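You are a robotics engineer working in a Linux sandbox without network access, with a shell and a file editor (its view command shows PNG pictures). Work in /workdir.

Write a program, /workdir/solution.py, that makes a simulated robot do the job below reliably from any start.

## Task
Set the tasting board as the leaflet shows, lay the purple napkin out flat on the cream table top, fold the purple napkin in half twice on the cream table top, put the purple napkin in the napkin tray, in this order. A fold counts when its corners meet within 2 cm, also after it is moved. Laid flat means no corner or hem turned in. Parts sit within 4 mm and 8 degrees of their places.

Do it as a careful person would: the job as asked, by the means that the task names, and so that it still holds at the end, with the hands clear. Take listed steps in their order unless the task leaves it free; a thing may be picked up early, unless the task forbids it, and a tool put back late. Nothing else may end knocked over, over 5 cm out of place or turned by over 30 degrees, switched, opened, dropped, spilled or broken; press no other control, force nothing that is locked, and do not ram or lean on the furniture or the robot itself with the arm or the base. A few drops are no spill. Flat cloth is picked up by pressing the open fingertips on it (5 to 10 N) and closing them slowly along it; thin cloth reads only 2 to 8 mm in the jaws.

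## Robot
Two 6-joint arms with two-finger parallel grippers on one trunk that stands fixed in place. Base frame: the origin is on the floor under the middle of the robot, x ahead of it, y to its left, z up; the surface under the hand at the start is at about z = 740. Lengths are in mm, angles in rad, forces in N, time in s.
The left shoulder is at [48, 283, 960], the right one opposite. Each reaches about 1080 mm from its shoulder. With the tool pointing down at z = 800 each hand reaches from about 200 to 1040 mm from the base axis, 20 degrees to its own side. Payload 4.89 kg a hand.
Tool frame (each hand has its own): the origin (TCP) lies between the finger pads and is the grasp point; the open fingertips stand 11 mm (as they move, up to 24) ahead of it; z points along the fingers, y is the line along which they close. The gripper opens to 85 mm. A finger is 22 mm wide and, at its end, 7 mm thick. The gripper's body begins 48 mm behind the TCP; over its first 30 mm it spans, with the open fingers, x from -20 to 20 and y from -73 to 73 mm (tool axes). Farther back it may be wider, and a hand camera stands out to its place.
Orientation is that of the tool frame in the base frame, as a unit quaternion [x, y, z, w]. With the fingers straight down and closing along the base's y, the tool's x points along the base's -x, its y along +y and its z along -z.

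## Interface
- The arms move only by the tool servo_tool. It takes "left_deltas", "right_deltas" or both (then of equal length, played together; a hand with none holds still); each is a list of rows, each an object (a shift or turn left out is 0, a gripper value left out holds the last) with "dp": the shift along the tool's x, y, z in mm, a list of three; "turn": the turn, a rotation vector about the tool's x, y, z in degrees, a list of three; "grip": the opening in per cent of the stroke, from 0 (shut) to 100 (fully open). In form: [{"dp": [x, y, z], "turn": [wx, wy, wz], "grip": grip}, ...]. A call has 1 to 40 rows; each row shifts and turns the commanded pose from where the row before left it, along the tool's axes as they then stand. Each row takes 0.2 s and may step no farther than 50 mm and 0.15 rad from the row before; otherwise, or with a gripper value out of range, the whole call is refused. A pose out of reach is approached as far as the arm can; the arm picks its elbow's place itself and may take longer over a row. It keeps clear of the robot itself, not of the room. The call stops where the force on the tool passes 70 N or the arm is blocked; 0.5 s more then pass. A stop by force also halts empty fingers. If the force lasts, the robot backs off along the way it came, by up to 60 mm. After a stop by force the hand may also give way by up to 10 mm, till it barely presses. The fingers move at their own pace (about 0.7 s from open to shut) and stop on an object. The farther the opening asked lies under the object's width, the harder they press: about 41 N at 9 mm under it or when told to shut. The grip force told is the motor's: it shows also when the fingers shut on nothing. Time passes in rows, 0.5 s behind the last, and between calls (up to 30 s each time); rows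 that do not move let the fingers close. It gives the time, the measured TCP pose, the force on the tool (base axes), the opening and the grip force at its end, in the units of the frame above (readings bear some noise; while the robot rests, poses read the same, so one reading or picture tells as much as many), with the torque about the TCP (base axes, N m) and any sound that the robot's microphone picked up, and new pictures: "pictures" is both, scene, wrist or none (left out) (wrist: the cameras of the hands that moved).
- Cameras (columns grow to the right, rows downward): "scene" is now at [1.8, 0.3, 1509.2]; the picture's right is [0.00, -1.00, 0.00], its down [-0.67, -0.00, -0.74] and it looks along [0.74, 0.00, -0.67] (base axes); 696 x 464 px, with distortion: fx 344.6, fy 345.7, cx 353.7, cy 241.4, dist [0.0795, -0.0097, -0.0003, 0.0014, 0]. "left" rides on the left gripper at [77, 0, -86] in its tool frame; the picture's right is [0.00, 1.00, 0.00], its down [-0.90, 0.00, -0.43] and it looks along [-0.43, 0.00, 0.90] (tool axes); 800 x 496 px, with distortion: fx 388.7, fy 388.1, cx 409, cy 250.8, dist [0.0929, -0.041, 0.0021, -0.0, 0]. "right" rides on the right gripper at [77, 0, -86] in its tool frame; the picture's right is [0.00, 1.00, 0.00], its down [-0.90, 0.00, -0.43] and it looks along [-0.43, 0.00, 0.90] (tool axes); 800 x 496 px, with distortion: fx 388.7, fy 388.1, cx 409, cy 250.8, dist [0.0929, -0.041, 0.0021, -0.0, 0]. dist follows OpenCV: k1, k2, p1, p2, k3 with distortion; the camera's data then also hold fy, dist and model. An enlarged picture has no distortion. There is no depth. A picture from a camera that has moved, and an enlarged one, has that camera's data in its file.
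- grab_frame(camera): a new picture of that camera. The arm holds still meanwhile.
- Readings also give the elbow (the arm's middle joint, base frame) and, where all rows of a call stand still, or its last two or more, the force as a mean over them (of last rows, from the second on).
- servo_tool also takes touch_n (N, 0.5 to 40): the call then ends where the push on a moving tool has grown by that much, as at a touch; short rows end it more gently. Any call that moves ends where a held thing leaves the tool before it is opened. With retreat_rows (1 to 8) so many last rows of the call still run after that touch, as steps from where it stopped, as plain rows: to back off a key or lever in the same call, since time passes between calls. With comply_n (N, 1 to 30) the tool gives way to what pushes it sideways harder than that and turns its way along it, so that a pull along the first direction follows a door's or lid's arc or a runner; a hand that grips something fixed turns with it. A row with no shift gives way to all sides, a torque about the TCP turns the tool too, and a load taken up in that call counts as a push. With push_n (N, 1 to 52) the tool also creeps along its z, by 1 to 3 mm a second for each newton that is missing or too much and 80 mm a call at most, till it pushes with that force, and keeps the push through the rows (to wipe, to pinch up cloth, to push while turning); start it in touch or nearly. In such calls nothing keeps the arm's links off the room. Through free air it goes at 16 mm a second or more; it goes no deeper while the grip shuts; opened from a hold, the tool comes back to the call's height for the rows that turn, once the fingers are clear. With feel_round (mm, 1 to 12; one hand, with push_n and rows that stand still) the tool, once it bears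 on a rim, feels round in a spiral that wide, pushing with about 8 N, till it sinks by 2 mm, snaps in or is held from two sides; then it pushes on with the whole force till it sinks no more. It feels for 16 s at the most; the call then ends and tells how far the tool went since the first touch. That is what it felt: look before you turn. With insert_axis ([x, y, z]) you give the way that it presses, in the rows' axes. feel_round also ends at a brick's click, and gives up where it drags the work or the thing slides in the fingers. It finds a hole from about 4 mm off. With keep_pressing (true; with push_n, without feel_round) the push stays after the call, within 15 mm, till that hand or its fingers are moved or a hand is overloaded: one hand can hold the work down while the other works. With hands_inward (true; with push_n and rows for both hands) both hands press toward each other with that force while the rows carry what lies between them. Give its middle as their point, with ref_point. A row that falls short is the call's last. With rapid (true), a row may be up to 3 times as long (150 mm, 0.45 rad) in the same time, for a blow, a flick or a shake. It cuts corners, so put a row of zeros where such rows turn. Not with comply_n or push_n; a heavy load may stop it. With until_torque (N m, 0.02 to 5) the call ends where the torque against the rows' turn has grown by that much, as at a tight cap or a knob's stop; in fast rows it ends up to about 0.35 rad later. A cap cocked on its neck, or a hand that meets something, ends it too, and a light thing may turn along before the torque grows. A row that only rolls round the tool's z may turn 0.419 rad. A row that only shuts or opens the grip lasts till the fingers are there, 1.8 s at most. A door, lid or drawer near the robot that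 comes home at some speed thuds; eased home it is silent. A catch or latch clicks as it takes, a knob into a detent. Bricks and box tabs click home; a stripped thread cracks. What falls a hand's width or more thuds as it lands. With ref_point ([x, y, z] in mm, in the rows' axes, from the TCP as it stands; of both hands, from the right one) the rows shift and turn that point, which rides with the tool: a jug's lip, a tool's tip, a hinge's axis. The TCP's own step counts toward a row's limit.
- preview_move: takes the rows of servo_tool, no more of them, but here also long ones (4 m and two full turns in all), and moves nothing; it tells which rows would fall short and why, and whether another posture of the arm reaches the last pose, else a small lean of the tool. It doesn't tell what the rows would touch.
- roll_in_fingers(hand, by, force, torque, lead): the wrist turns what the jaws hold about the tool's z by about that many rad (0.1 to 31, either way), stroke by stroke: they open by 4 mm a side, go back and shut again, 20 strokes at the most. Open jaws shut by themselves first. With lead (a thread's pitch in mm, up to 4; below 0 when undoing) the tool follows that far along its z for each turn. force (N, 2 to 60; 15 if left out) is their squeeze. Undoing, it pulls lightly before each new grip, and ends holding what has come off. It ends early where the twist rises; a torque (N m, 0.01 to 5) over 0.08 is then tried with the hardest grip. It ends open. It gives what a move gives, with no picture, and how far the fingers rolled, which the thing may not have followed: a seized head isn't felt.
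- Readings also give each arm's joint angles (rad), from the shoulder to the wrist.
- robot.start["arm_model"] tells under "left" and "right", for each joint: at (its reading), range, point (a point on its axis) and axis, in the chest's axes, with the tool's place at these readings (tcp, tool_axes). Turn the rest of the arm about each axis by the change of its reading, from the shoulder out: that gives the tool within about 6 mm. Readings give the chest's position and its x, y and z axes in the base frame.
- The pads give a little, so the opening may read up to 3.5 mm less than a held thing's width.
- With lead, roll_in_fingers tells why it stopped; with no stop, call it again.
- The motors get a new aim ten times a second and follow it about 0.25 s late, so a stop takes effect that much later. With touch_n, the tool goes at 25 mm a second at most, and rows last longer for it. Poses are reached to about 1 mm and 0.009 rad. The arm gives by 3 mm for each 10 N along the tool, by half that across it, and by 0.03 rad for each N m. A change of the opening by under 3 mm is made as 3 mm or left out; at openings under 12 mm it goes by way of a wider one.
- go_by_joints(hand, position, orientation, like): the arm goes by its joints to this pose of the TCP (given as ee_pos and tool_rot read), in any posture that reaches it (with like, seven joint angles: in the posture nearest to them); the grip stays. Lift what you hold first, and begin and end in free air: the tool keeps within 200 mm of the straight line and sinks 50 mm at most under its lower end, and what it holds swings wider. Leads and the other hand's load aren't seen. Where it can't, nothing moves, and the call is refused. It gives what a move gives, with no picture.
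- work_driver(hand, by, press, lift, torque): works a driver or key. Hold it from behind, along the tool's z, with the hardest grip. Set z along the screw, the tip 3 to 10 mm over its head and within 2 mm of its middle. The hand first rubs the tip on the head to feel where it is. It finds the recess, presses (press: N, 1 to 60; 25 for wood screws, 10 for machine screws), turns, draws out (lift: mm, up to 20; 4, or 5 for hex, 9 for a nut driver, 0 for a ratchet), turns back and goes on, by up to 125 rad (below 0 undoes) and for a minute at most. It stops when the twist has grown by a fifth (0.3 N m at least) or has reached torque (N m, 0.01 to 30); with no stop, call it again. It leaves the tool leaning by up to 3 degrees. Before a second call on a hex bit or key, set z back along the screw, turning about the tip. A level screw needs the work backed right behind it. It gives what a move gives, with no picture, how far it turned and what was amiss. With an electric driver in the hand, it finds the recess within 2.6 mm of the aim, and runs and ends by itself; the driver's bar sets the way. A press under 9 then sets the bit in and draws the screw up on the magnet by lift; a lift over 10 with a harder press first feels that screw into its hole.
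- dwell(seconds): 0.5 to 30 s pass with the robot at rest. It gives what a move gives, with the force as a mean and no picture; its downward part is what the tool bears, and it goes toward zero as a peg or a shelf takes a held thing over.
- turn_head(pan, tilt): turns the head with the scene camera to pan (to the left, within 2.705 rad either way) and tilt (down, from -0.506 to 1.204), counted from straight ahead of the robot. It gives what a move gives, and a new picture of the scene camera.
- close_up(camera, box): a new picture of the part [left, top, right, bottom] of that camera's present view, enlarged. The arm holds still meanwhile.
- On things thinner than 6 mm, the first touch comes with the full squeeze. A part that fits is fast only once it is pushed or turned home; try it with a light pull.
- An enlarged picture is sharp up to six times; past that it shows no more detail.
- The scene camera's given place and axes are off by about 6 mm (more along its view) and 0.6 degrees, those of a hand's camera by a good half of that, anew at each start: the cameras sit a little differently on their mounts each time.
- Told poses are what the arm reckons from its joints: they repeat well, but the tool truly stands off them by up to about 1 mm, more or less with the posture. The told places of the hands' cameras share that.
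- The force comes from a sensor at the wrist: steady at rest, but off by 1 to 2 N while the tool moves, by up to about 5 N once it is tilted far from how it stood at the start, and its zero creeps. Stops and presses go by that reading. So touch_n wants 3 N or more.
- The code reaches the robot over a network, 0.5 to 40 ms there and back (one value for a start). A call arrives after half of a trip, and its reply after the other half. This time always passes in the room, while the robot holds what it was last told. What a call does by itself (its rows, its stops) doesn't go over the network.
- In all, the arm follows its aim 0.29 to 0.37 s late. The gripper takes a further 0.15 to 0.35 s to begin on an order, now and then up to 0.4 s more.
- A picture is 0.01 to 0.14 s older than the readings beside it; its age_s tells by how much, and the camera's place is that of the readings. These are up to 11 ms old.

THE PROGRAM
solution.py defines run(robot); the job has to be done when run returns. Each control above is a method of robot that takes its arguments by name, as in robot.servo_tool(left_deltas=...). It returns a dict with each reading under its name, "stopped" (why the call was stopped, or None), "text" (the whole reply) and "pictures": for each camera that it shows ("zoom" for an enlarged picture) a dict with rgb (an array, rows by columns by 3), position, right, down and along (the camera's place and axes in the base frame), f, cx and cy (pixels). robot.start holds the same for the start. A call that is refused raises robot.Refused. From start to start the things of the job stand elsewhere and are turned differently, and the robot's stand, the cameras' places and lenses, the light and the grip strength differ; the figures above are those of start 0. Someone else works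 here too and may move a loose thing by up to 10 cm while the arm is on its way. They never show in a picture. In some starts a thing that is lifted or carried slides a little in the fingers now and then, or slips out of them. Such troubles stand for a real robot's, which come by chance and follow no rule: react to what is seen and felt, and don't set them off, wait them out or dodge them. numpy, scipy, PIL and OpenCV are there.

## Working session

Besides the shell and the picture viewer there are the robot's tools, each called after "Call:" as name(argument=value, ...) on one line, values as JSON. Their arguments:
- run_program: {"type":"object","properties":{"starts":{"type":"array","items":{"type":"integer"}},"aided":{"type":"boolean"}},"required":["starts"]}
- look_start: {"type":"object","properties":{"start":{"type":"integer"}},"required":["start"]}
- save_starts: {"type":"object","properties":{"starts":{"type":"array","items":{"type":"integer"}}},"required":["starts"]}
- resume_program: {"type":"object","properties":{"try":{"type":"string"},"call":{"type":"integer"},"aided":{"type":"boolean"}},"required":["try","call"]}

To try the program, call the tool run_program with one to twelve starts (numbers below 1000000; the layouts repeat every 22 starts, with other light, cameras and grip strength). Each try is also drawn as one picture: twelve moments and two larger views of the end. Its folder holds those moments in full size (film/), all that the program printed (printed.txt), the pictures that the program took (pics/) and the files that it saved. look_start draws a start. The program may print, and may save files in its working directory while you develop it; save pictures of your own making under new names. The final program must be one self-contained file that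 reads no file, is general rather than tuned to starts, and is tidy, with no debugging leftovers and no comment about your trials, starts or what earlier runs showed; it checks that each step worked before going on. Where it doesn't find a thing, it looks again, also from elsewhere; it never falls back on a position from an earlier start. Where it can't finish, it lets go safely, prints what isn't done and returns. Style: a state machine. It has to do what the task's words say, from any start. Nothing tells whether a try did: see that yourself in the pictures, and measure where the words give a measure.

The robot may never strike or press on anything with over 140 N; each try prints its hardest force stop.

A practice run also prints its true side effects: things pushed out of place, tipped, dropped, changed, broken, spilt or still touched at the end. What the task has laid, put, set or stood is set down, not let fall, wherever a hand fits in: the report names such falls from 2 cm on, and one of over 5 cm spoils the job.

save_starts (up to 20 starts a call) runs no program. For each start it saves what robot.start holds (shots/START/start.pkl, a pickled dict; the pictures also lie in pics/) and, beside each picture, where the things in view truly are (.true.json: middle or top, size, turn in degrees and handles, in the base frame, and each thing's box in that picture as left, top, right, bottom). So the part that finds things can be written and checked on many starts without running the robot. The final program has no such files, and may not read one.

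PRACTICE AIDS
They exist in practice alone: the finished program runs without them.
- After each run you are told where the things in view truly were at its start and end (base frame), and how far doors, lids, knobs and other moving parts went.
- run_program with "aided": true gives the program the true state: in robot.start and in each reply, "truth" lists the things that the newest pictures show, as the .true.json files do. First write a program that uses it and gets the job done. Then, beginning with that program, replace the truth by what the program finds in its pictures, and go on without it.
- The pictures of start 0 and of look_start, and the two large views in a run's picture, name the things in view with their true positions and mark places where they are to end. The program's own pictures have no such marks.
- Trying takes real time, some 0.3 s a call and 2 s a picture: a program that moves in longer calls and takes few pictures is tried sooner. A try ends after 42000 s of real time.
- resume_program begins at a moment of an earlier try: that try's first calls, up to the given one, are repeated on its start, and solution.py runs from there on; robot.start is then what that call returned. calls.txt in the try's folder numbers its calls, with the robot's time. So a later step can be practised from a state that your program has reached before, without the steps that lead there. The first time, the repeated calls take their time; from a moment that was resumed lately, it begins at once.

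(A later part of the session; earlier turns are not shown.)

```bash
cd /workdir; cat src/d_arm.py src/e_plan.py
```

```text
# ------------------------------------------------------------------ the arms

SHOULDERS = {"left": np.array([60.0, 420.0]), "right": np.array([60.0, -420.0])}
SHOULDER_HEIGHT, ARM_LENGTH, WRIST_OFFSET, WRIST_LINK, TOOL_LENGTH = 960.0, 810.0, 134.0, 100.0, 266.0
TIP_AHEAD, STROKE = 24.0, 85.0
FREE_HEIGHT = TABLE + 130                 # fingertips pass over everything at this height
DOWN = Rotation.from_quat([0, 1, 0, 0])
Block = namedtuple("Block", "pose size radius top")


class Pose(namedtuple("Pose", "tip yaw lean")):
    """A hand: the place of its shut fingertips, its turn, and how its fingers lean from straight down.

    At yaw 0 the fingers close along y and the camera is on the robot's side.
    """

    @property
    def rotation(self):
        lean = Rotation.from_rotvec(np.radians([self.lean[1], -self.lean[0], 0]))
        return lean * Rotation.from_euler("z", self.yaw, degrees=True) * DOWN

    @property
    def axis(self):
        tilt = np.radians(length(self.lean))
        return np.r_[np.sin(tilt) * unit(self.lean), -np.cos(tilt)]

    def at(self, place=None, z=None):
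        return self._replace(tip=raised(self.tip if place is None else place, self.tip[2] if z is None else z))

    def toward(self, other, share):
        return Pose(*(a + (b - a) * share for a, b in zip(self, other)))


def hand_pose(place, z, yaw=0.0, lean=(0, 0)):
    return Pose(raised(place, z), float(yaw), np.array(lean, float))


def overreach(hand, pose):
    """By how much a pose lies beyond the arm's reach; negative within it."""
    wrist = pose.tip - TOOL_LENGTH * pose.axis
    out = wrist[:2] - SHOULDERS[hand]
    span = np.sqrt(max(out @ out - WRIST_OFFSET ** 2, 1.0))
    plane = heading(out) + SIDE[hand] * np.degrees(np.arctan2(WRIST_OFFSET, span))
    link = WRIST_LINK * unit([-pose.axis[2], pose.axis[:2] @ along(plane)])
    return length(np.array([span, wrist[2] - SHOULDER_HEIGHT]) - link) - ARM_LENGTH


def within_reach(hand, pose):
    """The pose, leaning outward as far as the arm needs to get there."""
    outward = unit(pose.tip[:2] - SHOULDERS[hand])
    for tilt in range(0, 46):
        leaning = pose._replace(lean=pose.lean + tilt * outward)
        if overreach(hand, leaning) < -6:
            break
    return leaning


def hand_points(pose, opening):
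    """Points on the underside of the fingers, the gripper's body and its camera."""
    half = opening / 2
    tip = 10.5 + 57 * (np.sqrt(1 - ((half - 5) / 57) ** 2) - 0.755)
    rings = ((11, half, tip), (11, half + 8, tip), (11, half + 13, tip - 18), (14, half + 24, tip - 40),
             (20, 0, -48), (20, 37, -48), (20, 73, -48))
    points = [(x * wide, y * out, z) for wide, out, z in rings for x in (-1, 0, 1) for y in (-1, 1)]
    points += [(x, y, -68) for x in (55, 100) for y in (-25, 25)]
    return pose.tip + pose.rotation.apply(np.array(points) - [0, 0, TIP_AHEAD])


def clearance(points, blocks):
    """Least sideways distance of 3-D points from the blocks that reach up to them."""
    least = np.inf
    for block in blocks:
        low = points[points[:, 2] < block.top + 4]
        if len(low):
            least = min(least, gap(low, block.pose, block.size).min() - block.radius)
    return least


class Arms:
    """Moves the hands along paths of Poses and takes pictures."""

    def __init__(self, robot):
        self.robot, self.reading = robot, robot.start
        self.sunk = dict.fromkeys(HANDS, 0.0)
        self.mount = {hand: np.zeros(3) for hand in HANDS}

    def pose(self, hand):
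        rotation = Rotation.from_quat(self.reading[hand + "_tool_rot"])
        axis = rotation.apply([0, 0, 1])
        tip = np.array(self.reading[hand + "_ee_pos"]) + TIP_AHEAD * axis
        lean = np.degrees(np.arccos(np.clip(-axis[2], -1, 1))) * unit(axis[:2])
        yaw = np.degrees((Pose(tip, 0, lean).rotation.inv() * rotation).as_rotvec()[2])
        return Pose(tip, nearest(-yaw, heading(tip[:2] - SHOULDERS[hand]), 360), lean)

    def width(self, hand):
        return self.reading[hand + "_grip_width"]

    def holds(self, hand, least, most):
        return least < self.width(hand) < most and self.reading[hand + "_grasp_force"] > 8

    def servo(self, rows, **options):
        """Play rows of the tool's own steps; tells whether they ran to their end."""
        self.reading = self.robot.servo_tool(**{hand + "_deltas": rows[hand] for hand in rows}, **options)
        for hand in rows:
            self.sunk[hand] = 0.3 * options.get("push_n", 0)
        return not self.reading["stopped"]

    def follow(self, paths, step=48.0, grip=None, **options):
        """Lead each hand through its Poses, the hands in time with each other."""
        now = {hand: self.pose(hand) for hand in paths}
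        now = {hand: pose._replace(tip=pose.tip + self.sunk[hand] * pose.axis) for hand, pose in now.items()}
        rows = {hand: [] for hand in paths}
        for goals in zip(*paths.values()):
            legs = {hand: (now[hand], goal) for hand, goal in zip(paths, goals)}
            turns = {hand: abs(b.yaw - a.yaw) + length(b.lean - a.lean) for hand, (a, b) in legs.items()}
            count = int(max(max(length(b.tip - a.tip) / min(step, 45), turns[hand] / 8)
                            for hand, (a, b) in legs.items())) + 1
            for i, (hand, (a, b)) in product(range(count), legs.items()):
                before, after = now[hand], a.toward(b, (i + 1) / count)
                shift = after.tip - before.tip - TIP_AHEAD * (after.axis - before.axis)
                rows[hand].append({"dp": before.rotation.inv().apply(shift).tolist(),
                                   "turn": np.degrees((before.rotation.inv() * after.rotation).as_rotvec()).tolist(),
                                   **({} if grip is None else {"grip": 100 * grip / STROKE})})
                now[hand] = after
        total = len(rows[next(iter(rows))])
        return all(self.servo({hand: rows[hand][i:i + 40] for hand in rows}, **options) for i in range(0, total, 40))

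    def move(self, hand, *poses, **options):
        return self.follow({hand: poses}, **options)

    def settle(self, hand, pose):
        """Take out what is left of the way to a pose."""
        now = self.pose(hand)
        if length(now.tip - pose.tip) > 1.8 or abs(now.yaw - pose.yaw) + length(now.lean - pose.lean) > 1:
            self.move(hand, pose, step=10)

    def travel(self, hand, goal, height=FREE_HEIGHT, **options):
        """Go up, over and down to a pose."""
        now = self.pose(hand)
        first, last = (pose if pose.tip[2] >= height else within_reach(hand, pose.at(z=height)) for pose in (now, goal))
        path = [first] * (first is not now) + [last] + [goal] * (last is not goal)
        return self.move(hand, *path, **options)

    def park(self, *hands):
        for hand in hands:
            home = hand_pose((560, SIDE[hand] * 470), TABLE + 260)
            if length(self.pose(hand).tip - home.tip) > 10:
                self.travel(hand, home)

    def grip(self, hand, opening):
        self.servo({hand: [{"grip": 100 * opening / STROKE}]})

    def view(self, hand, picture):
        return View(picture, self.pose(hand).rotation.apply(self.mount[hand]))

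    def picture(self, camera):
        if camera == "scene":
            return self.robot.grab_frame(camera=camera)["pictures"][camera]
        self.servo({camera: [{}]}, pictures="wrist")
        return self.reading["pictures"][camera]

    def look(self, hand):
        return self.view(hand, self.picture(hand))

    def enlarged(self, camera, view, pixels, margin):
        """A close-up of the part of a camera's view that holds these pixels."""
        size = np.array(view.light.shape[::-1])
        box = np.r_[np.clip(pixels.min(0) - margin, 0, size - 20), np.clip(pixels.max(0) + margin, 20, size)]
        picture = self.robot.close_up(camera=camera, box=[int(value) for value in box])["pictures"]["zoom"]
        return View(picture) if camera == "scene" else self.view(camera, picture)


# ------------------------------------------------------------------ planning the board's way

WEBS = {0.0: 66, 75.0: 66, -75.0: 66, 141.0: 50, -141.0: 50}      # walls beside the wells: opening to take them
WEB_DIP = 8.5
TILTS = (0, 10, -10, 20, -20, 30, -30, 38, -38, 45, -45)
Hold = namedtuple("Hold", "hand web tilt")


def board_hand(board, hold, lift=0.0):
    """The hand that holds a wall of the board, leaning across it, its lowest corner dipped in a well."""
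    tilt = np.radians(max(abs(hold.tilt), 1e-3))
    ahead, behind = min(WEB_DIP / np.tan(tilt), 22 * np.cos(tilt)), WEB_DIP * np.tan(tilt)
    across = WELL_LINE + np.sign(hold.tilt) * (11 * np.cos(tilt) - (ahead - behind) / 2)
    return hand_pose(placed((hold.web, across), board), BOARD_TOP - WEB_DIP + 11 * np.sin(tilt) + lift,
                     board[2] + 90, hold.tilt * along(board[2] + 90))


def board_way(start, end, count=10):
    return np.linspace(start, np.r_[end[:2], nearest(end[2], start[2])], count)


def holds_along(way, holds, lift=0.0):
    """The first of the holds that can take the board at the way's start and lead it to the end."""
    for hold in holds:
        if all(overreach(hold.hand, board_hand(board, hold, height)) < -3
               for board, height in ((way[0], max(lift, 25)), (way[-1], max(lift, 25)), (way[len(way) // 2], lift))):
            return hold
    return None


def board_room(board, blocks, table):
    """Least distance of the board from the blocks and from the table's edges."""
    outline = placed(traced(rectangle(BOARD_SIZE), 15), board)
    inside = min((gap(block.pose[:2], board, BOARD_SIZE) - block.radius for block in blocks), default=np.inf)
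    return min(clearance(raised(outline, TABLE), blocks), inside, 10 - gap(outline, table, TABLE_SIZE).max())


def plan_slide(board, blocks, table, carry, holds):
    """A hold and a straight way that slide the board to where the carrying hold reaches it best."""
    def cost(pose):
        return (max(min(overreach(hold.hand, board_hand(pose, hold, 90)) for hold in carry), -12)
                + 0.04 * length(pose[:2] - board[:2]) + 0.15 * abs(pose[2] - board[2]))

    steps = product(range(-140, 21, 20), range(-240, 81, 20), range(-50, 51, 10))
    margin = min(board_room(board, blocks, table) - 3, 14)
    for end in sorted((board + step for step in steps), key=cost):
        if cost(end) > cost(board) - 5:
            break
        way = board_way(board, end)
        if all(board_room(pose, blocks, table) > margin for pose in way[::-1]):
            hold = holds_along(way, holds)
            if hold:
                return hold, way
    return None
```

```bash
cd /workdir; cat src/f_job.py src/z_run.py; cat dev/dbg.py dev/x1.py
```

```text
# ------------------------------------------------------------------ the job

class Scene:
    """What is known of the things on the table, and the ways of looking for them."""

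    SURVEY = ((660, 470, 0), (780, 400, 0), (800, 170, 0), (670, 90, 0))      # x, y to the own side, yaw

    def __init__(self, arms):
        self.arms = arms
        self.table = self.board = self.holder = self.tray = self.heap = None
        self.cups, self.signs = {}, {}            # loose ones, by colour
        self.set_cups, self.set_signs = {}, {}    # colours on the board, by seat

    def look_round(self, hand, shift=0.0):
        shots = []
        self.arms.park(*(other for other in HANDS if other != hand))
        for x, y, yaw in self.SURVEY:
            pose = hand_pose((x + 0.3 * shift, SIDE[hand] * y + shift), TABLE + 290, yaw + 0.4 * shift)
            self.arms.travel(hand, within_reach(hand, pose), grip=STROKE)
            picture = self.arms.picture(hand)
            shots.append((picture, self.arms.pose(hand).rotation))
        error = mount_error([View(picture) for picture, _ in shots], shots[-1][1], self.arms.width(hand))
        log("mount", hand, error) #DBG
        if error is not None:
            self.arms.mount[hand] = error
        return [View(picture, rotation.apply(self.arms.mount[hand])) for picture, rotation in shots]

    def survey(self):
        """Look at the whole table and find everything that is not set yet."""
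        for shift in (0, -50, 50):
            views = self.look_round("left", shift) + self.look_round("right", shift)
            missing = self.take_stock(views)
            if not missing:
                return
        raise Stuck("not found: " + ", ".join(missing))

    def take_stock(self, views):
        if self.table is None:
            self.table = find_table(views)
        self.tray = find_tray(views, self.table)
        self.heap = GRID[table_chart(views, "purple", TABLE + 15, self.table) > 0]
        self.board = find_board(views, self.table)
        self.holder = find_holder(views, self.table, self.board)
        things = {"tray": self.tray, "board": self.board, "sign holder": self.holder}
        if self.holder is not None:
            self.signs = {colour: find_sign(views, colour, self.holder)
                          for colour in COLOURS if colour not in self.set_signs.values()}
        things.update({colour + " sign": pose for colour, pose in self.signs.items()})
        self.signs = {colour: pose for colour, pose in self.signs.items() if pose is not None}
        self.hide_signs(views)
        self.cups = {}
        for colour in COLOURS:
            if colour not in self.set_cups.values():
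                things[colour + " cup"] = place = find_cup(views, colour, self.table, self.cups.values())
                if place is not None:
                    self.cups[colour] = place
        return [name for name, pose in things.items() if pose is None]

    def seat(self, seat, line):
        return np.r_[placed((seat, line), self.board), self.board[2]]

    def hide_signs(self, views):
        shapes = [placed(sign_shape(HOLDER_FLOOR), pose) for pose in self.signs.values()]
        if self.board is not None:
            shapes += [placed(sign_shape(BOARD_TOP - SEAT_DEPTH), self.seat(seat, SLOT_LINE)) for seat in self.set_signs]
        for view, shape in product(views, shapes):
            view.hide(shape)

    def blocks(self, *without):
        """The things that stand on the table, as obstacles."""
        foot = BOARD_TOP - SEAT_DEPTH
        blocks = {"tray": Block(self.tray, TRAY_SIZE, 0, TRAY_TOP), "board": Block(self.board, BOARD_SIZE, 0, BOARD_TOP),
                  "holder": Block(self.holder, HOLDER_SIZE, 0, TABLE + 16)}
        for colour, place in self.cups.items():
            blocks[colour + " cup"] = Block(np.r_[place, 0], (0, 0), CUP_RADIUS, TABLE + CUP_HEIGHT + 2)
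        for colour, pose in self.signs.items():
            blocks[colour + " sign"] = Block(pose, SIGN_SIZE, 0, HOLDER_FLOOR + SIGN_HEIGHT)
        for seat, colour in self.set_cups.items():
            blocks[colour + " cup"] = Block(self.seat(seat, WELL_LINE), (0, 0), CUP_RADIUS, foot + CUP_HEIGHT + 2)
        for seat, colour in self.set_signs.items():
            blocks[colour + " sign"] = Block(self.seat(seat, SLOT_LINE), SIGN_SIZE, 0, foot + SIGN_HEIGHT)
        if len(self.heap):
            centre, size, yaw = cv2.minAreaRect(np.float32(self.heap))
            blocks["napkin"] = Block(np.r_[centre, yaw], size, 0, TABLE + 66)
        return [block for name, block in blocks.items() if name not in without]

    def height_over(self, points, margin, *without):
        """Height of the tallest thing within the margin of these points."""
        return max([TABLE] + [block.top for block in self.blocks(*without)
                              if gap(points, block.pose, block.size).min() - block.radius < margin])

    def see_board(self, hand):
        """Look at the board again from where the hand is; tells whether it was where expected."""
        views = [self.arms.look(hand)]
        self.hide_signs(views)
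        for seat in self.set_cups:
            views[0].hide(placed(cup_shape(BOARD_TOP - SEAT_DEPTH), self.seat(seat, WELL_LINE)))
        board = fit_board(views, self.board)
        if board is None:
            return False
        shift, self.board = length(board[:2] - self.board[:2]), board
        return shift < 12

    def see_sign(self, hand, colour):
        views = [self.arms.look(hand)]
        holder = fit_holder(views, self.holder)
        pose = None if holder is None else find_sign(views, colour, holder)
        if pose is not None:
            self.holder, self.signs[colour] = holder, pose
        return pose is not None

    def see_cup(self, hand, colour):
        views = [self.arms.look(hand)]
        self.hide_signs(views)
        place = find_cup(views, colour, self.table, [place for other, place in self.cups.items() if other != colour])
        if place is None:
            return False
        shift, self.cups[colour] = length(place - self.cups[colour]), place
        return shift < 15


class BoardWork:
    """The states that set the tasting board. Each returns the next state."""

    CARRY = [Hold("right", 0.0, tilt) for tilt in TILTS if abs(tilt) <= 30]
    SLIDE = sorted((Hold(*parts) for parts in product(HANDS[::-1], WEBS, TILTS)),
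                   key=lambda hold: abs(hold.tilt) + 0.2 * abs(hold.web))

    def survey(self):
        self.count("look over the table", 12)
        self.scene.survey()
        return self.next_on_board if self.orders else self.read_leaflet

    def read_leaflet(self):
        self.arms.park(*HANDS)
        back = self.scene.table[0] + TABLE_SIZE[0] / 2 + 80
        for shift in (0, 250, -250, 500, -500):
            wide = View(self.arms.picture("scene"))
            y = self.scene.table[1] + shift
            region = wide.pixels([[back, y + 260, TABLE + 330], [back, y - 260, TABLE + 20]])
            view = self.arms.enlarged("scene", wide, region, 0)
            corners = find_plan(view)
            if corners is not None:
                view = self.arms.enlarged("scene", wide, wide.pixels(view.origin + 1e3 * view.rays(corners)), 25)
                corners = find_plan(view)
            self.orders = None if corners is None else read_plan(view, corners)
            log("leaflet", self.orders) #DBG
            if self.orders:
                return self.next_on_board
        raise Stuck("the leaflet cannot be read")

    def next_on_board(self):
        scene = self.scene
        if not scene.set_signs and not self.board_at_hand():
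            return self.clear_place
        if len(scene.set_signs) < len(SEATS):
            return self.set_sign
        return self.set_cup if len(scene.set_cups) < len(SEATS) else self.check_board

    # -- bringing the board to the front right, where the hand reaches it and the napkin has room

    def board_at_hand(self):
        board, table = self.scene.board, self.scene.table
        return board[0] < table[0] - 80 and board[1] < table[1] - 400

    def board_place(self):
        """The place for the board, and the cups that stand in its way."""
        scene, options = self.scene, []
        fixed = scene.blocks("board", *(colour + " cup" for colour in COLOURS))
        for x, y, yaw in product(range(-218, -99, 10), range(-500, -429, 10), range(-110, -69, 10)):
            pose = np.array([scene.table[0] + x, scene.table[1] + y, yaw])
            if gap(placed(rectangle(BOARD_SIZE), pose), scene.table, TABLE_SIZE).max() < -9:
                cups = [colour for colour, place in scene.cups.items() if gap(place, pose, BOARD_SIZE) < CUP_RADIUS + 24]
                room = min(clearance(raised(placed(traced(rectangle(BOARD_SIZE), 15), pose), TABLE), fixed), 35)
                options.append((100 * len(cups) - 20 * room + 0.5 * y + 0.1 * x + abs(yaw + 90), pose, cups))
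        return min(options, key=lambda option: option[0])[1:]

    def clear_place(self):
        scene = self.scene
        place, cups = self.board_place()
        if not cups:
            return self.fetch_board
        self.count("make room for the board", 10)
        colour = cups[0]
        spots = GRID[::3, ::3].reshape(-1, 2)
        blocks = scene.blocks(colour + " cup") + [Block(place, BOARD_SIZE, 0, BOARD_TOP)]
        room = np.min([gap(spots, block.pose, block.size) - block.radius for block in blocks]
                      + [20 - gap(spots, scene.table, TABLE_SIZE)], 0)
        cost = (length(spots - scene.cups[colour]) - 12 * np.minimum(room, 66)
                + 20 * np.maximum(length(spots - SHOULDERS["right"]) - 830, 0))
        spot = spots[cost.argmin()]
        held = self.take_cup(colour)
        if held is None:
            return self.survey
        target = held.at(spot)
        if not self.carry(target, CUP_HEIGHT - self.CUP_DIP, 45, colour + " cup"):
            return self.lost
        self.lower(target, 10)
        self.let_go(62, 35)
        scene.cups[colour] = spot
        return self.clear_place

    def take_board(self, hold):
        """Look at the board from close by and grip it; tells whether the hand holds it."""
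        arms, scene, hand = self.arms, self.scene, hold.hand
        arms.park(*(other for other in HANDS if other != hand))
        planned = scene.board
        grip = self.board_grip(hold, planned)
        arms.travel(hand, within_reach(hand, grip._replace(tip=grip.tip - [40, 0, -110], lean=grip.lean * 0)), grip=STROKE)
        if not scene.see_board(hand):
            return False
        grip = self.board_grip(hold, scene.board)
        arms.move(hand, within_reach(hand, grip.at(z=FREE_HEIGHT)), grip.at(z=grip.tip[2] + 25), grip=WEBS[hold.web])
        arms.settle(hand, grip.at(z=grip.tip[2] + 25))
        if arms.move(hand, grip, touch_n=8):
            arms.grip(hand, 0)
            if arms.holds(hand, *((12, 23) if abs(hold.web) > 100 else (26, 42))):
                return True
        self.let_go(WEBS[hold.web], 25, hand)
        return False

    @staticmethod
    def board_grip(hold, board, lift=0.0, wish=0.0):
        pose = board_hand(board, hold, lift)
        return pose._replace(yaw=nearest(pose.yaw, wish))

    def lead_board(self, hold, way, lift):
        path = [self.board_grip(hold, way[0], lift, self.arms.pose(hold.hand).yaw)]
        for board in way[1:]:
            path.append(self.board_grip(hold, board, lift, path[-1].yaw))
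        return self.arms.move(hold.hand, *path, step=25 if lift else 14), path[-1]

    def fetch_board(self):
        self.count("bring the board within reach", 10)
        scene = self.scene
        way = board_way(scene.board, self.board_place()[0])
        swept = np.vstack([placed(traced(rectangle(BOARD_SIZE), 20), pose) for pose in board_way(way[0], way[-1], 25)])
        lift = scene.height_over(swept, 15, "board") - TABLE + 16
        hold = holds_along(way, self.CARRY, lift)
        log("carry", hold, lift, way[0], way[-1]) #DBG
        if hold is None:
            return self.slide_board
        if not self.take_board(hold):
            return self.survey
        way = board_way(scene.board, way[-1])
        arrived, end = self.lead_board(hold, way, lift)
        if not arrived:
            return self.lost
        self.lower(end.at(z=end.tip[2] - lift), 12)
        self.let_go(WEBS[hold.web], 25)
        scene.board = way[-1]
        self.arms.travel("right", hand_pose(scene.board[:2], TABLE + 190), grip=STROKE)
        return self.next_on_board if scene.see_board("right") else self.survey

    def slide_board(self):
        scene = self.scene
        plan = plan_slide(scene.board, scene.blocks("board"), scene.table, self.CARRY, self.SLIDE)
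        log("slide", plan and (plan[0], plan[1][0], plan[1][-1])) #DBG
        if plan is None:
            raise Stuck("the board is out of reach")
        hold, way = plan
        if not self.take_board(hold):
            return self.survey
        _, end = self.lead_board(hold, board_way(scene.board, way[-1]), 0.0)
        self.let_go(WEBS[hold.web], 25, hold.hand)
        scene.board = way[-1]
        above = hand_pose(scene.board[:2] - [120, 0], TABLE + 170)
        self.arms.travel(hold.hand, within_reach(hold.hand, above), grip=STROKE)
        return self.fetch_board if scene.see_board(hold.hand) else self.survey

    # -- what the right hand does with signs and cups

    CUP_DIP, SIGN_DIP = 17.0, 28.0        # how far the fingertips reach down beside them

    def carry(self, target, hanging, margin, name):
        """Take what the hand holds to above the target, just clear of what stands in the way."""
        now = self.arms.pose("right")
        z = self.scene.height_over(np.linspace(now.tip, target.tip, 40), margin, name) + hanging + 14
        z = max(z, now.tip[2])
        path = [within_reach("right", pose.at(z=z)) for pose in (now, target)]
        return self.arms.move("right", path[0], step=15) and self.arms.move("right", path[1], step=30)

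    def lower(self, pose, above, force=5, hand="right"):
        """Go down to the pose, the last part by touch; tells how far above it the hand stopped."""
        self.arms.move(hand, pose.at(z=pose.tip[2] + above), step=15)
        self.arms.settle(hand, pose.at(z=pose.tip[2] + above))
        self.arms.move(hand, pose.at(z=pose.tip[2] - 4), step=2.5, touch_n=force)
        return self.arms.pose(hand).tip[2] - pose.tip[2]

    def let_go(self, opening, rise, hand="right"):
        self.arms.grip(hand, opening)
        now = self.arms.pose(hand)
        self.arms.move(hand, now.at(z=now.tip[2] + rise), step=15)

    def lost(self):
        """Something has left the fingers: open them and look over the table again."""
        self.let_go(50, 40)
        return self.survey

    def best_grip(self, place, z, yaws, opening, name):
        """The most upright grip with one of these yaws that the arm reaches and the fingers have room for."""
        blocks, options = self.scene.blocks(name), []
        for yaw, tilt in product(yaws, (0, 6, -6, 12, -12, 18, -18, 25, -25)):
            pose = hand_pose(place, z, yaw, tilt * along(yaw))
            if overreach("right", pose.at(z=z + 35)) < -2:
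                room = clearance(hand_points(pose, opening), blocks)
                options.append((abs(tilt) + 0.03 * abs(yaw) - 4 * min(room, 12), pose))
        if not options:
            raise Stuck("the " + name + " is out of reach")
        return min(options, key=lambda option: option[0])[1]

    def take_cup(self, colour):
        """Look at a cup from above and grip it; gives the hand's pose, or None."""
        arms, scene = self.arms, self.scene
        arms.park("left")
        z = TABLE + CUP_HEIGHT - self.CUP_DIP
        grip = self.best_grip(scene.cups[colour], z, range(-90, 91, 10), 66, colour + " cup")
        arms.travel("right", within_reach("right", grip.at(z=FREE_HEIGHT)), grip=STROKE)
        if not scene.see_cup("right", colour):
            return None
        grip = grip.at(scene.cups[colour])
        arms.move("right", grip.at(z=z + 30), grip=66, step=25)
        arms.settle("right", grip.at(z=z + 30))
        if arms.move("right", grip, touch_n=5):
            arms.grip("right", 2 * CUP_RADIUS - 5)
            if arms.holds("right", 2 * CUP_RADIUS - 4.5, 2 * CUP_RADIUS + 3):
                return grip
        self.let_go(66, 35)
        return None

    def set_sign(self):
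        self.count("set the signs", 12)
        arms, scene = self.arms, self.scene
        seat, colour = next(pair for pair in zip(SEATS, self.orders[0]) if pair[0] not in scene.set_signs)
        arms.park("left")
        sign = scene.signs[colour]
        facing = hand_pose(sign[:2] - turned((0, 25), sign[2]), FREE_HEIGHT, sign[2] + 90)
        arms.travel("right", within_reach("right", facing), grip=STROKE)
        if not scene.see_sign("right", colour):
            return self.survey
        sign = scene.signs[colour]
        turn = wrap(scene.board[2] - sign[2])
        yaws = [yaw for yaw in (sign[2], sign[2] + 180) if abs(nearest(yaw + turn, 0, 360)) < 150]
        grip = self.best_grip(sign[:2], HOLDER_FLOOR + SIGN_HEIGHT - self.SIGN_DIP, yaws, 24, colour + " sign")
        above = grip.at(z=grip.tip[2] + self.SIGN_DIP + 7)
        arms.move("right", within_reach("right", grip.at(z=FREE_HEIGHT)), above, grip=24)
        arms.settle("right", above)
        if arms.move("right", grip, touch_n=5):
            arms.settle("right", grip)
            arms.grip("right", 0)
        if not arms.holds("right", 1, 7):
            return self.lost
        del scene.signs[colour]

        def in_slot():
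            slot = scene.seat(seat, SLOT_LINE)
            turn = wrap(slot[2] - sign[2])
            return hand_pose(slot[:2], BOARD_TOP - SEAT_DEPTH + SIGN_HEIGHT - self.SIGN_DIP,
                             nearest(grip.yaw + turn, 0, 360), turned(grip.lean, turn))

        if not (arms.move("right", grip.at(z=grip.tip[2] + 14), step=5)
                and self.carry(in_slot(), SIGN_HEIGHT - self.SIGN_DIP, 40, colour + " sign")):
            return self.lost
        scene.see_board("right")
        short = self.lower(in_slot(), SEAT_DEPTH + 4)
        log("SIGN short", short) #DBG
        if short > 4:
            arms.servo({"right": [{}] * 2}, push_n=8, feel_round=4, insert_axis=list(arms.pose("right").rotation.inv().apply([0, 0, -1])))
            log("SIGN felt", arms.pose("right").tip - in_slot().tip, arms.reading["text"][-300:]) #DBG
        self.let_go(24, self.SIGN_DIP + 10)
        scene.set_signs[seat] = colour
        return self.next_on_board

    def set_cup(self):
        self.count("set the cups", 12)
        arms, scene = self.arms, self.scene
        seat, colour = next(pair for pair in zip(SEATS, self.orders[1]) if pair[0] not in scene.set_cups)
        grip = self.take_cup(colour)
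        if grip is None:
            return self.survey
        del scene.cups[colour]

        def in_well():
            well = scene.seat(seat, WELL_LINE)
            yaw = nearest(well[2] + 90, 0)
            return hand_pose(well[:2], grip.tip[2] + BOARD_TOP - SEAT_DEPTH - TABLE, yaw, turned(grip.lean, yaw - grip.yaw))

        if not self.carry(in_well(), CUP_HEIGHT - self.CUP_DIP, 45, colour + " cup"):
            return self.lost
        scene.see_board("right")
        short = self.lower(in_well(), SEAT_DEPTH + 5)
        log("CUP short", short) #DBG
        self.let_go(60, self.CUP_DIP + 15)
        scene.set_cups[seat] = colour
        return self.next_on_board

    def check_board(self):
        self.arms.travel("right", hand_pose(self.scene.board[:2] + [20, 0], TABLE + 190), grip=STROKE)
        self.scene.see_board("right")
        self.done.append("set the tasting board")
        return self.make_room


class Job(BoardWork):
    STEPS = ("set the tasting board", "lay the napkin flat", "fold the napkin twice", "put the napkin in the tray")

    def __init__(self, robot):
        self.arms = Arms(robot)
        self.scene = Scene(self.arms)
        self.orders, self.done, self.tries = None, [], Counter()

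    def count(self, aim, most):
        """Count a try at something, and give up after too many."""
        self.tries[aim] += 1
        if self.tries[aim] > most:
            raise Stuck("could not " + aim)

    def make_room(self):
        return None


def run(robot):
    job = Job(robot)
    state = job.survey
    state = debug_start(job, state) #DBG
    try:
        while state:
            log("STATE", state.__name__) #DBG
            state = state()
    except (Stuck, robot.Refused) as reason:
        print("Stopped:", reason)
    debug_end(job) #DBG


# ---- debugging harness (not part of the final program)
import time, pickle, traceback
np.set_printoptions(precision=1, suppress=True, linewidth=200)
LOG=open('log.txt','w'); T0=time.time()
def log(*a): print(*[np.round(x,2) if isinstance(x,float) else x for x in a],file=LOG,flush=True)
class Spy:
    def __init__(s,robot):
        s.r=robot; s.start=robot.start; s.Refused=robot.Refused; s.n=0; s.rec=[]; s.truth={}; s.note('start',{},robot.start)
    def note(s,name,kw,L):
        T=L.get('truth') or []
        if T:
            s.now=T
            for nm in set(t['name'] for t in T):
                new=[t for t in T if t['name']==nm]
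                s.truth[nm]=new
        if L.get('pictures'): s.rec.append(dict(n=s.n,cams=list(L['pictures']),**{k:v for k,v in L.items() if k not in('pictures','text','arm_model')}))
        if name in('servo_tool','dwell'):
            hs=[h for h in HANDS if h+'_deltas' in kw] or HANDS
            log(' #%d t%.1f w%.0f'%(s.n,L['time_s'],time.time()-T0),*['%s%s F%s w%.1f g%.0f'%(h[0],L[h+'_ee_pos'],L[h+'_force'],L[h+'_grip_width'],L[h+'_grasp_force']) for h in hs],*[k for k in kw if 'deltas' not in k],(L['stopped'] or '')[:70],*[l[:140] for l in L['text'].split('\n') if any(w in l for w in('reach','clear of','short','sound','thud','click'))])
        elif name!='start': log(' #%d'%s.n,name,kw.get('camera',''))
    def __getattr__(s,name):
        f=getattr(s.r,name)
        def g(**kw):
            s.n+=1; L=f(**kw)
            s.note(name,kw,L)
            return L
        return g
_Arms=Arms
class Arms(_Arms):
    def __init__(s,robot):
        global SPY
        SPY=Spy(robot); _Arms.__init__(s,SPY)
def tr(name,key='centre'): return [t for t in SPY.truth.get(name,[]) if key in t]
def trpose(t): return np.array([*t['centre'][:2],t['yaw']],float)
def debug_start(job,state): return state
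def debug_end(job):
    pickle.dump(SPY.rec,open('rec.pkl','wb')); log('END',time.time()-T0)
_run=run
def run(robot):
    try: _run(robot)
    except Exception:
        log(traceback.format_exc()); print(traceback.format_exc()[-600:]); debug_end(None)

# ---- experiment: truth in place of the finders
MEM={}
def keep(name,views):
    return [t for t in MEM.get(name,[])]
_note=Spy.note
def note(s,name,kw,L):
    _note(s,name,kw,L)
    for t in L.get('truth') or []:
        if 'centre' not in t or t['name']=='purple napkin': continue
        M=MEM.setdefault(t['name'],[]); near=[m for m in M if t['name'] not in('tasting cup','name sign') or length(np.array(m['centre'])-t['centre'])<20]
        for m in near: M.remove(m)
        M.append(t)
    for t in L.get('truth') or []:
        if t['name']=='cream table top': MEM['table']=[t]
Spy.note=note
def one(name): return trpose(MEM[name][-1]) if MEM.get(name) else None
_ft=find_table
def find_table(views):
    t=_ft(views); log('table',t); return np.r_[MEM['table'][0]['top'][:2],0] if 'table' in MEM else t
def find_tray(v,t): return one('napkin tray')
def find_board(v,t): return one('tasting board')
def fit_board(v,p): return one('tasting board')
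def find_holder(v,t,b):
    h=one('sign holder')
    if h is None:
        S=np.array([trpose(t) for t in MEM['name sign']]); h=S.mean(0)
    return h
def fit_holder(v,p): return one('sign holder') if MEM.get('sign holder') else p
def find_sign(views,colour,holder):
    want=placed(({'blue':-90,'yellow':-30,'red':30,'green':90}[colour],0),holder)
    return trpose(min(MEM['name sign'],key=lambda t:length(np.array(t['centre'][:2])-want)))
def find_cup(views,colour,table,taken=()):
    C=[np.array(t['centre'][:2],float) for t in (MEM['tasting cup'] if len(views)>1 else tr('tasting cup'))]
    sc=[np.maximum(evidence(views,colour,raised(np.vstack([circle(r,c) for r in(16,19,22,25)]),774)[None]),0).mean() for c in C]
    return C[int(np.argmax(sc))]
def read_plan(v,c): return [['red','green','blue','yellow']]*2
_fp=find_plan
def find_plan(v):
    c=_fp(v); log('plan',c is not None and c.tolist()); return c if c is not None else np.array([[200,200],[400,200],[400,260],[200,260]])
def mount_error(*a): return None
def make_room(self):
    a,s=self.arms,self.scene; c=s.heap.mean(0); a.park('right')
    for dx,z in((-10,230),(60,160)):
        a.travel('left',within_reach('left',hand_pose(c+[dx,0],TABLE+z)),grip=85); v=a.look('left')
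        a.enlarged('left',v,v.pixels(raised(s.heap,750)),25)
Job.make_room=make_room
```

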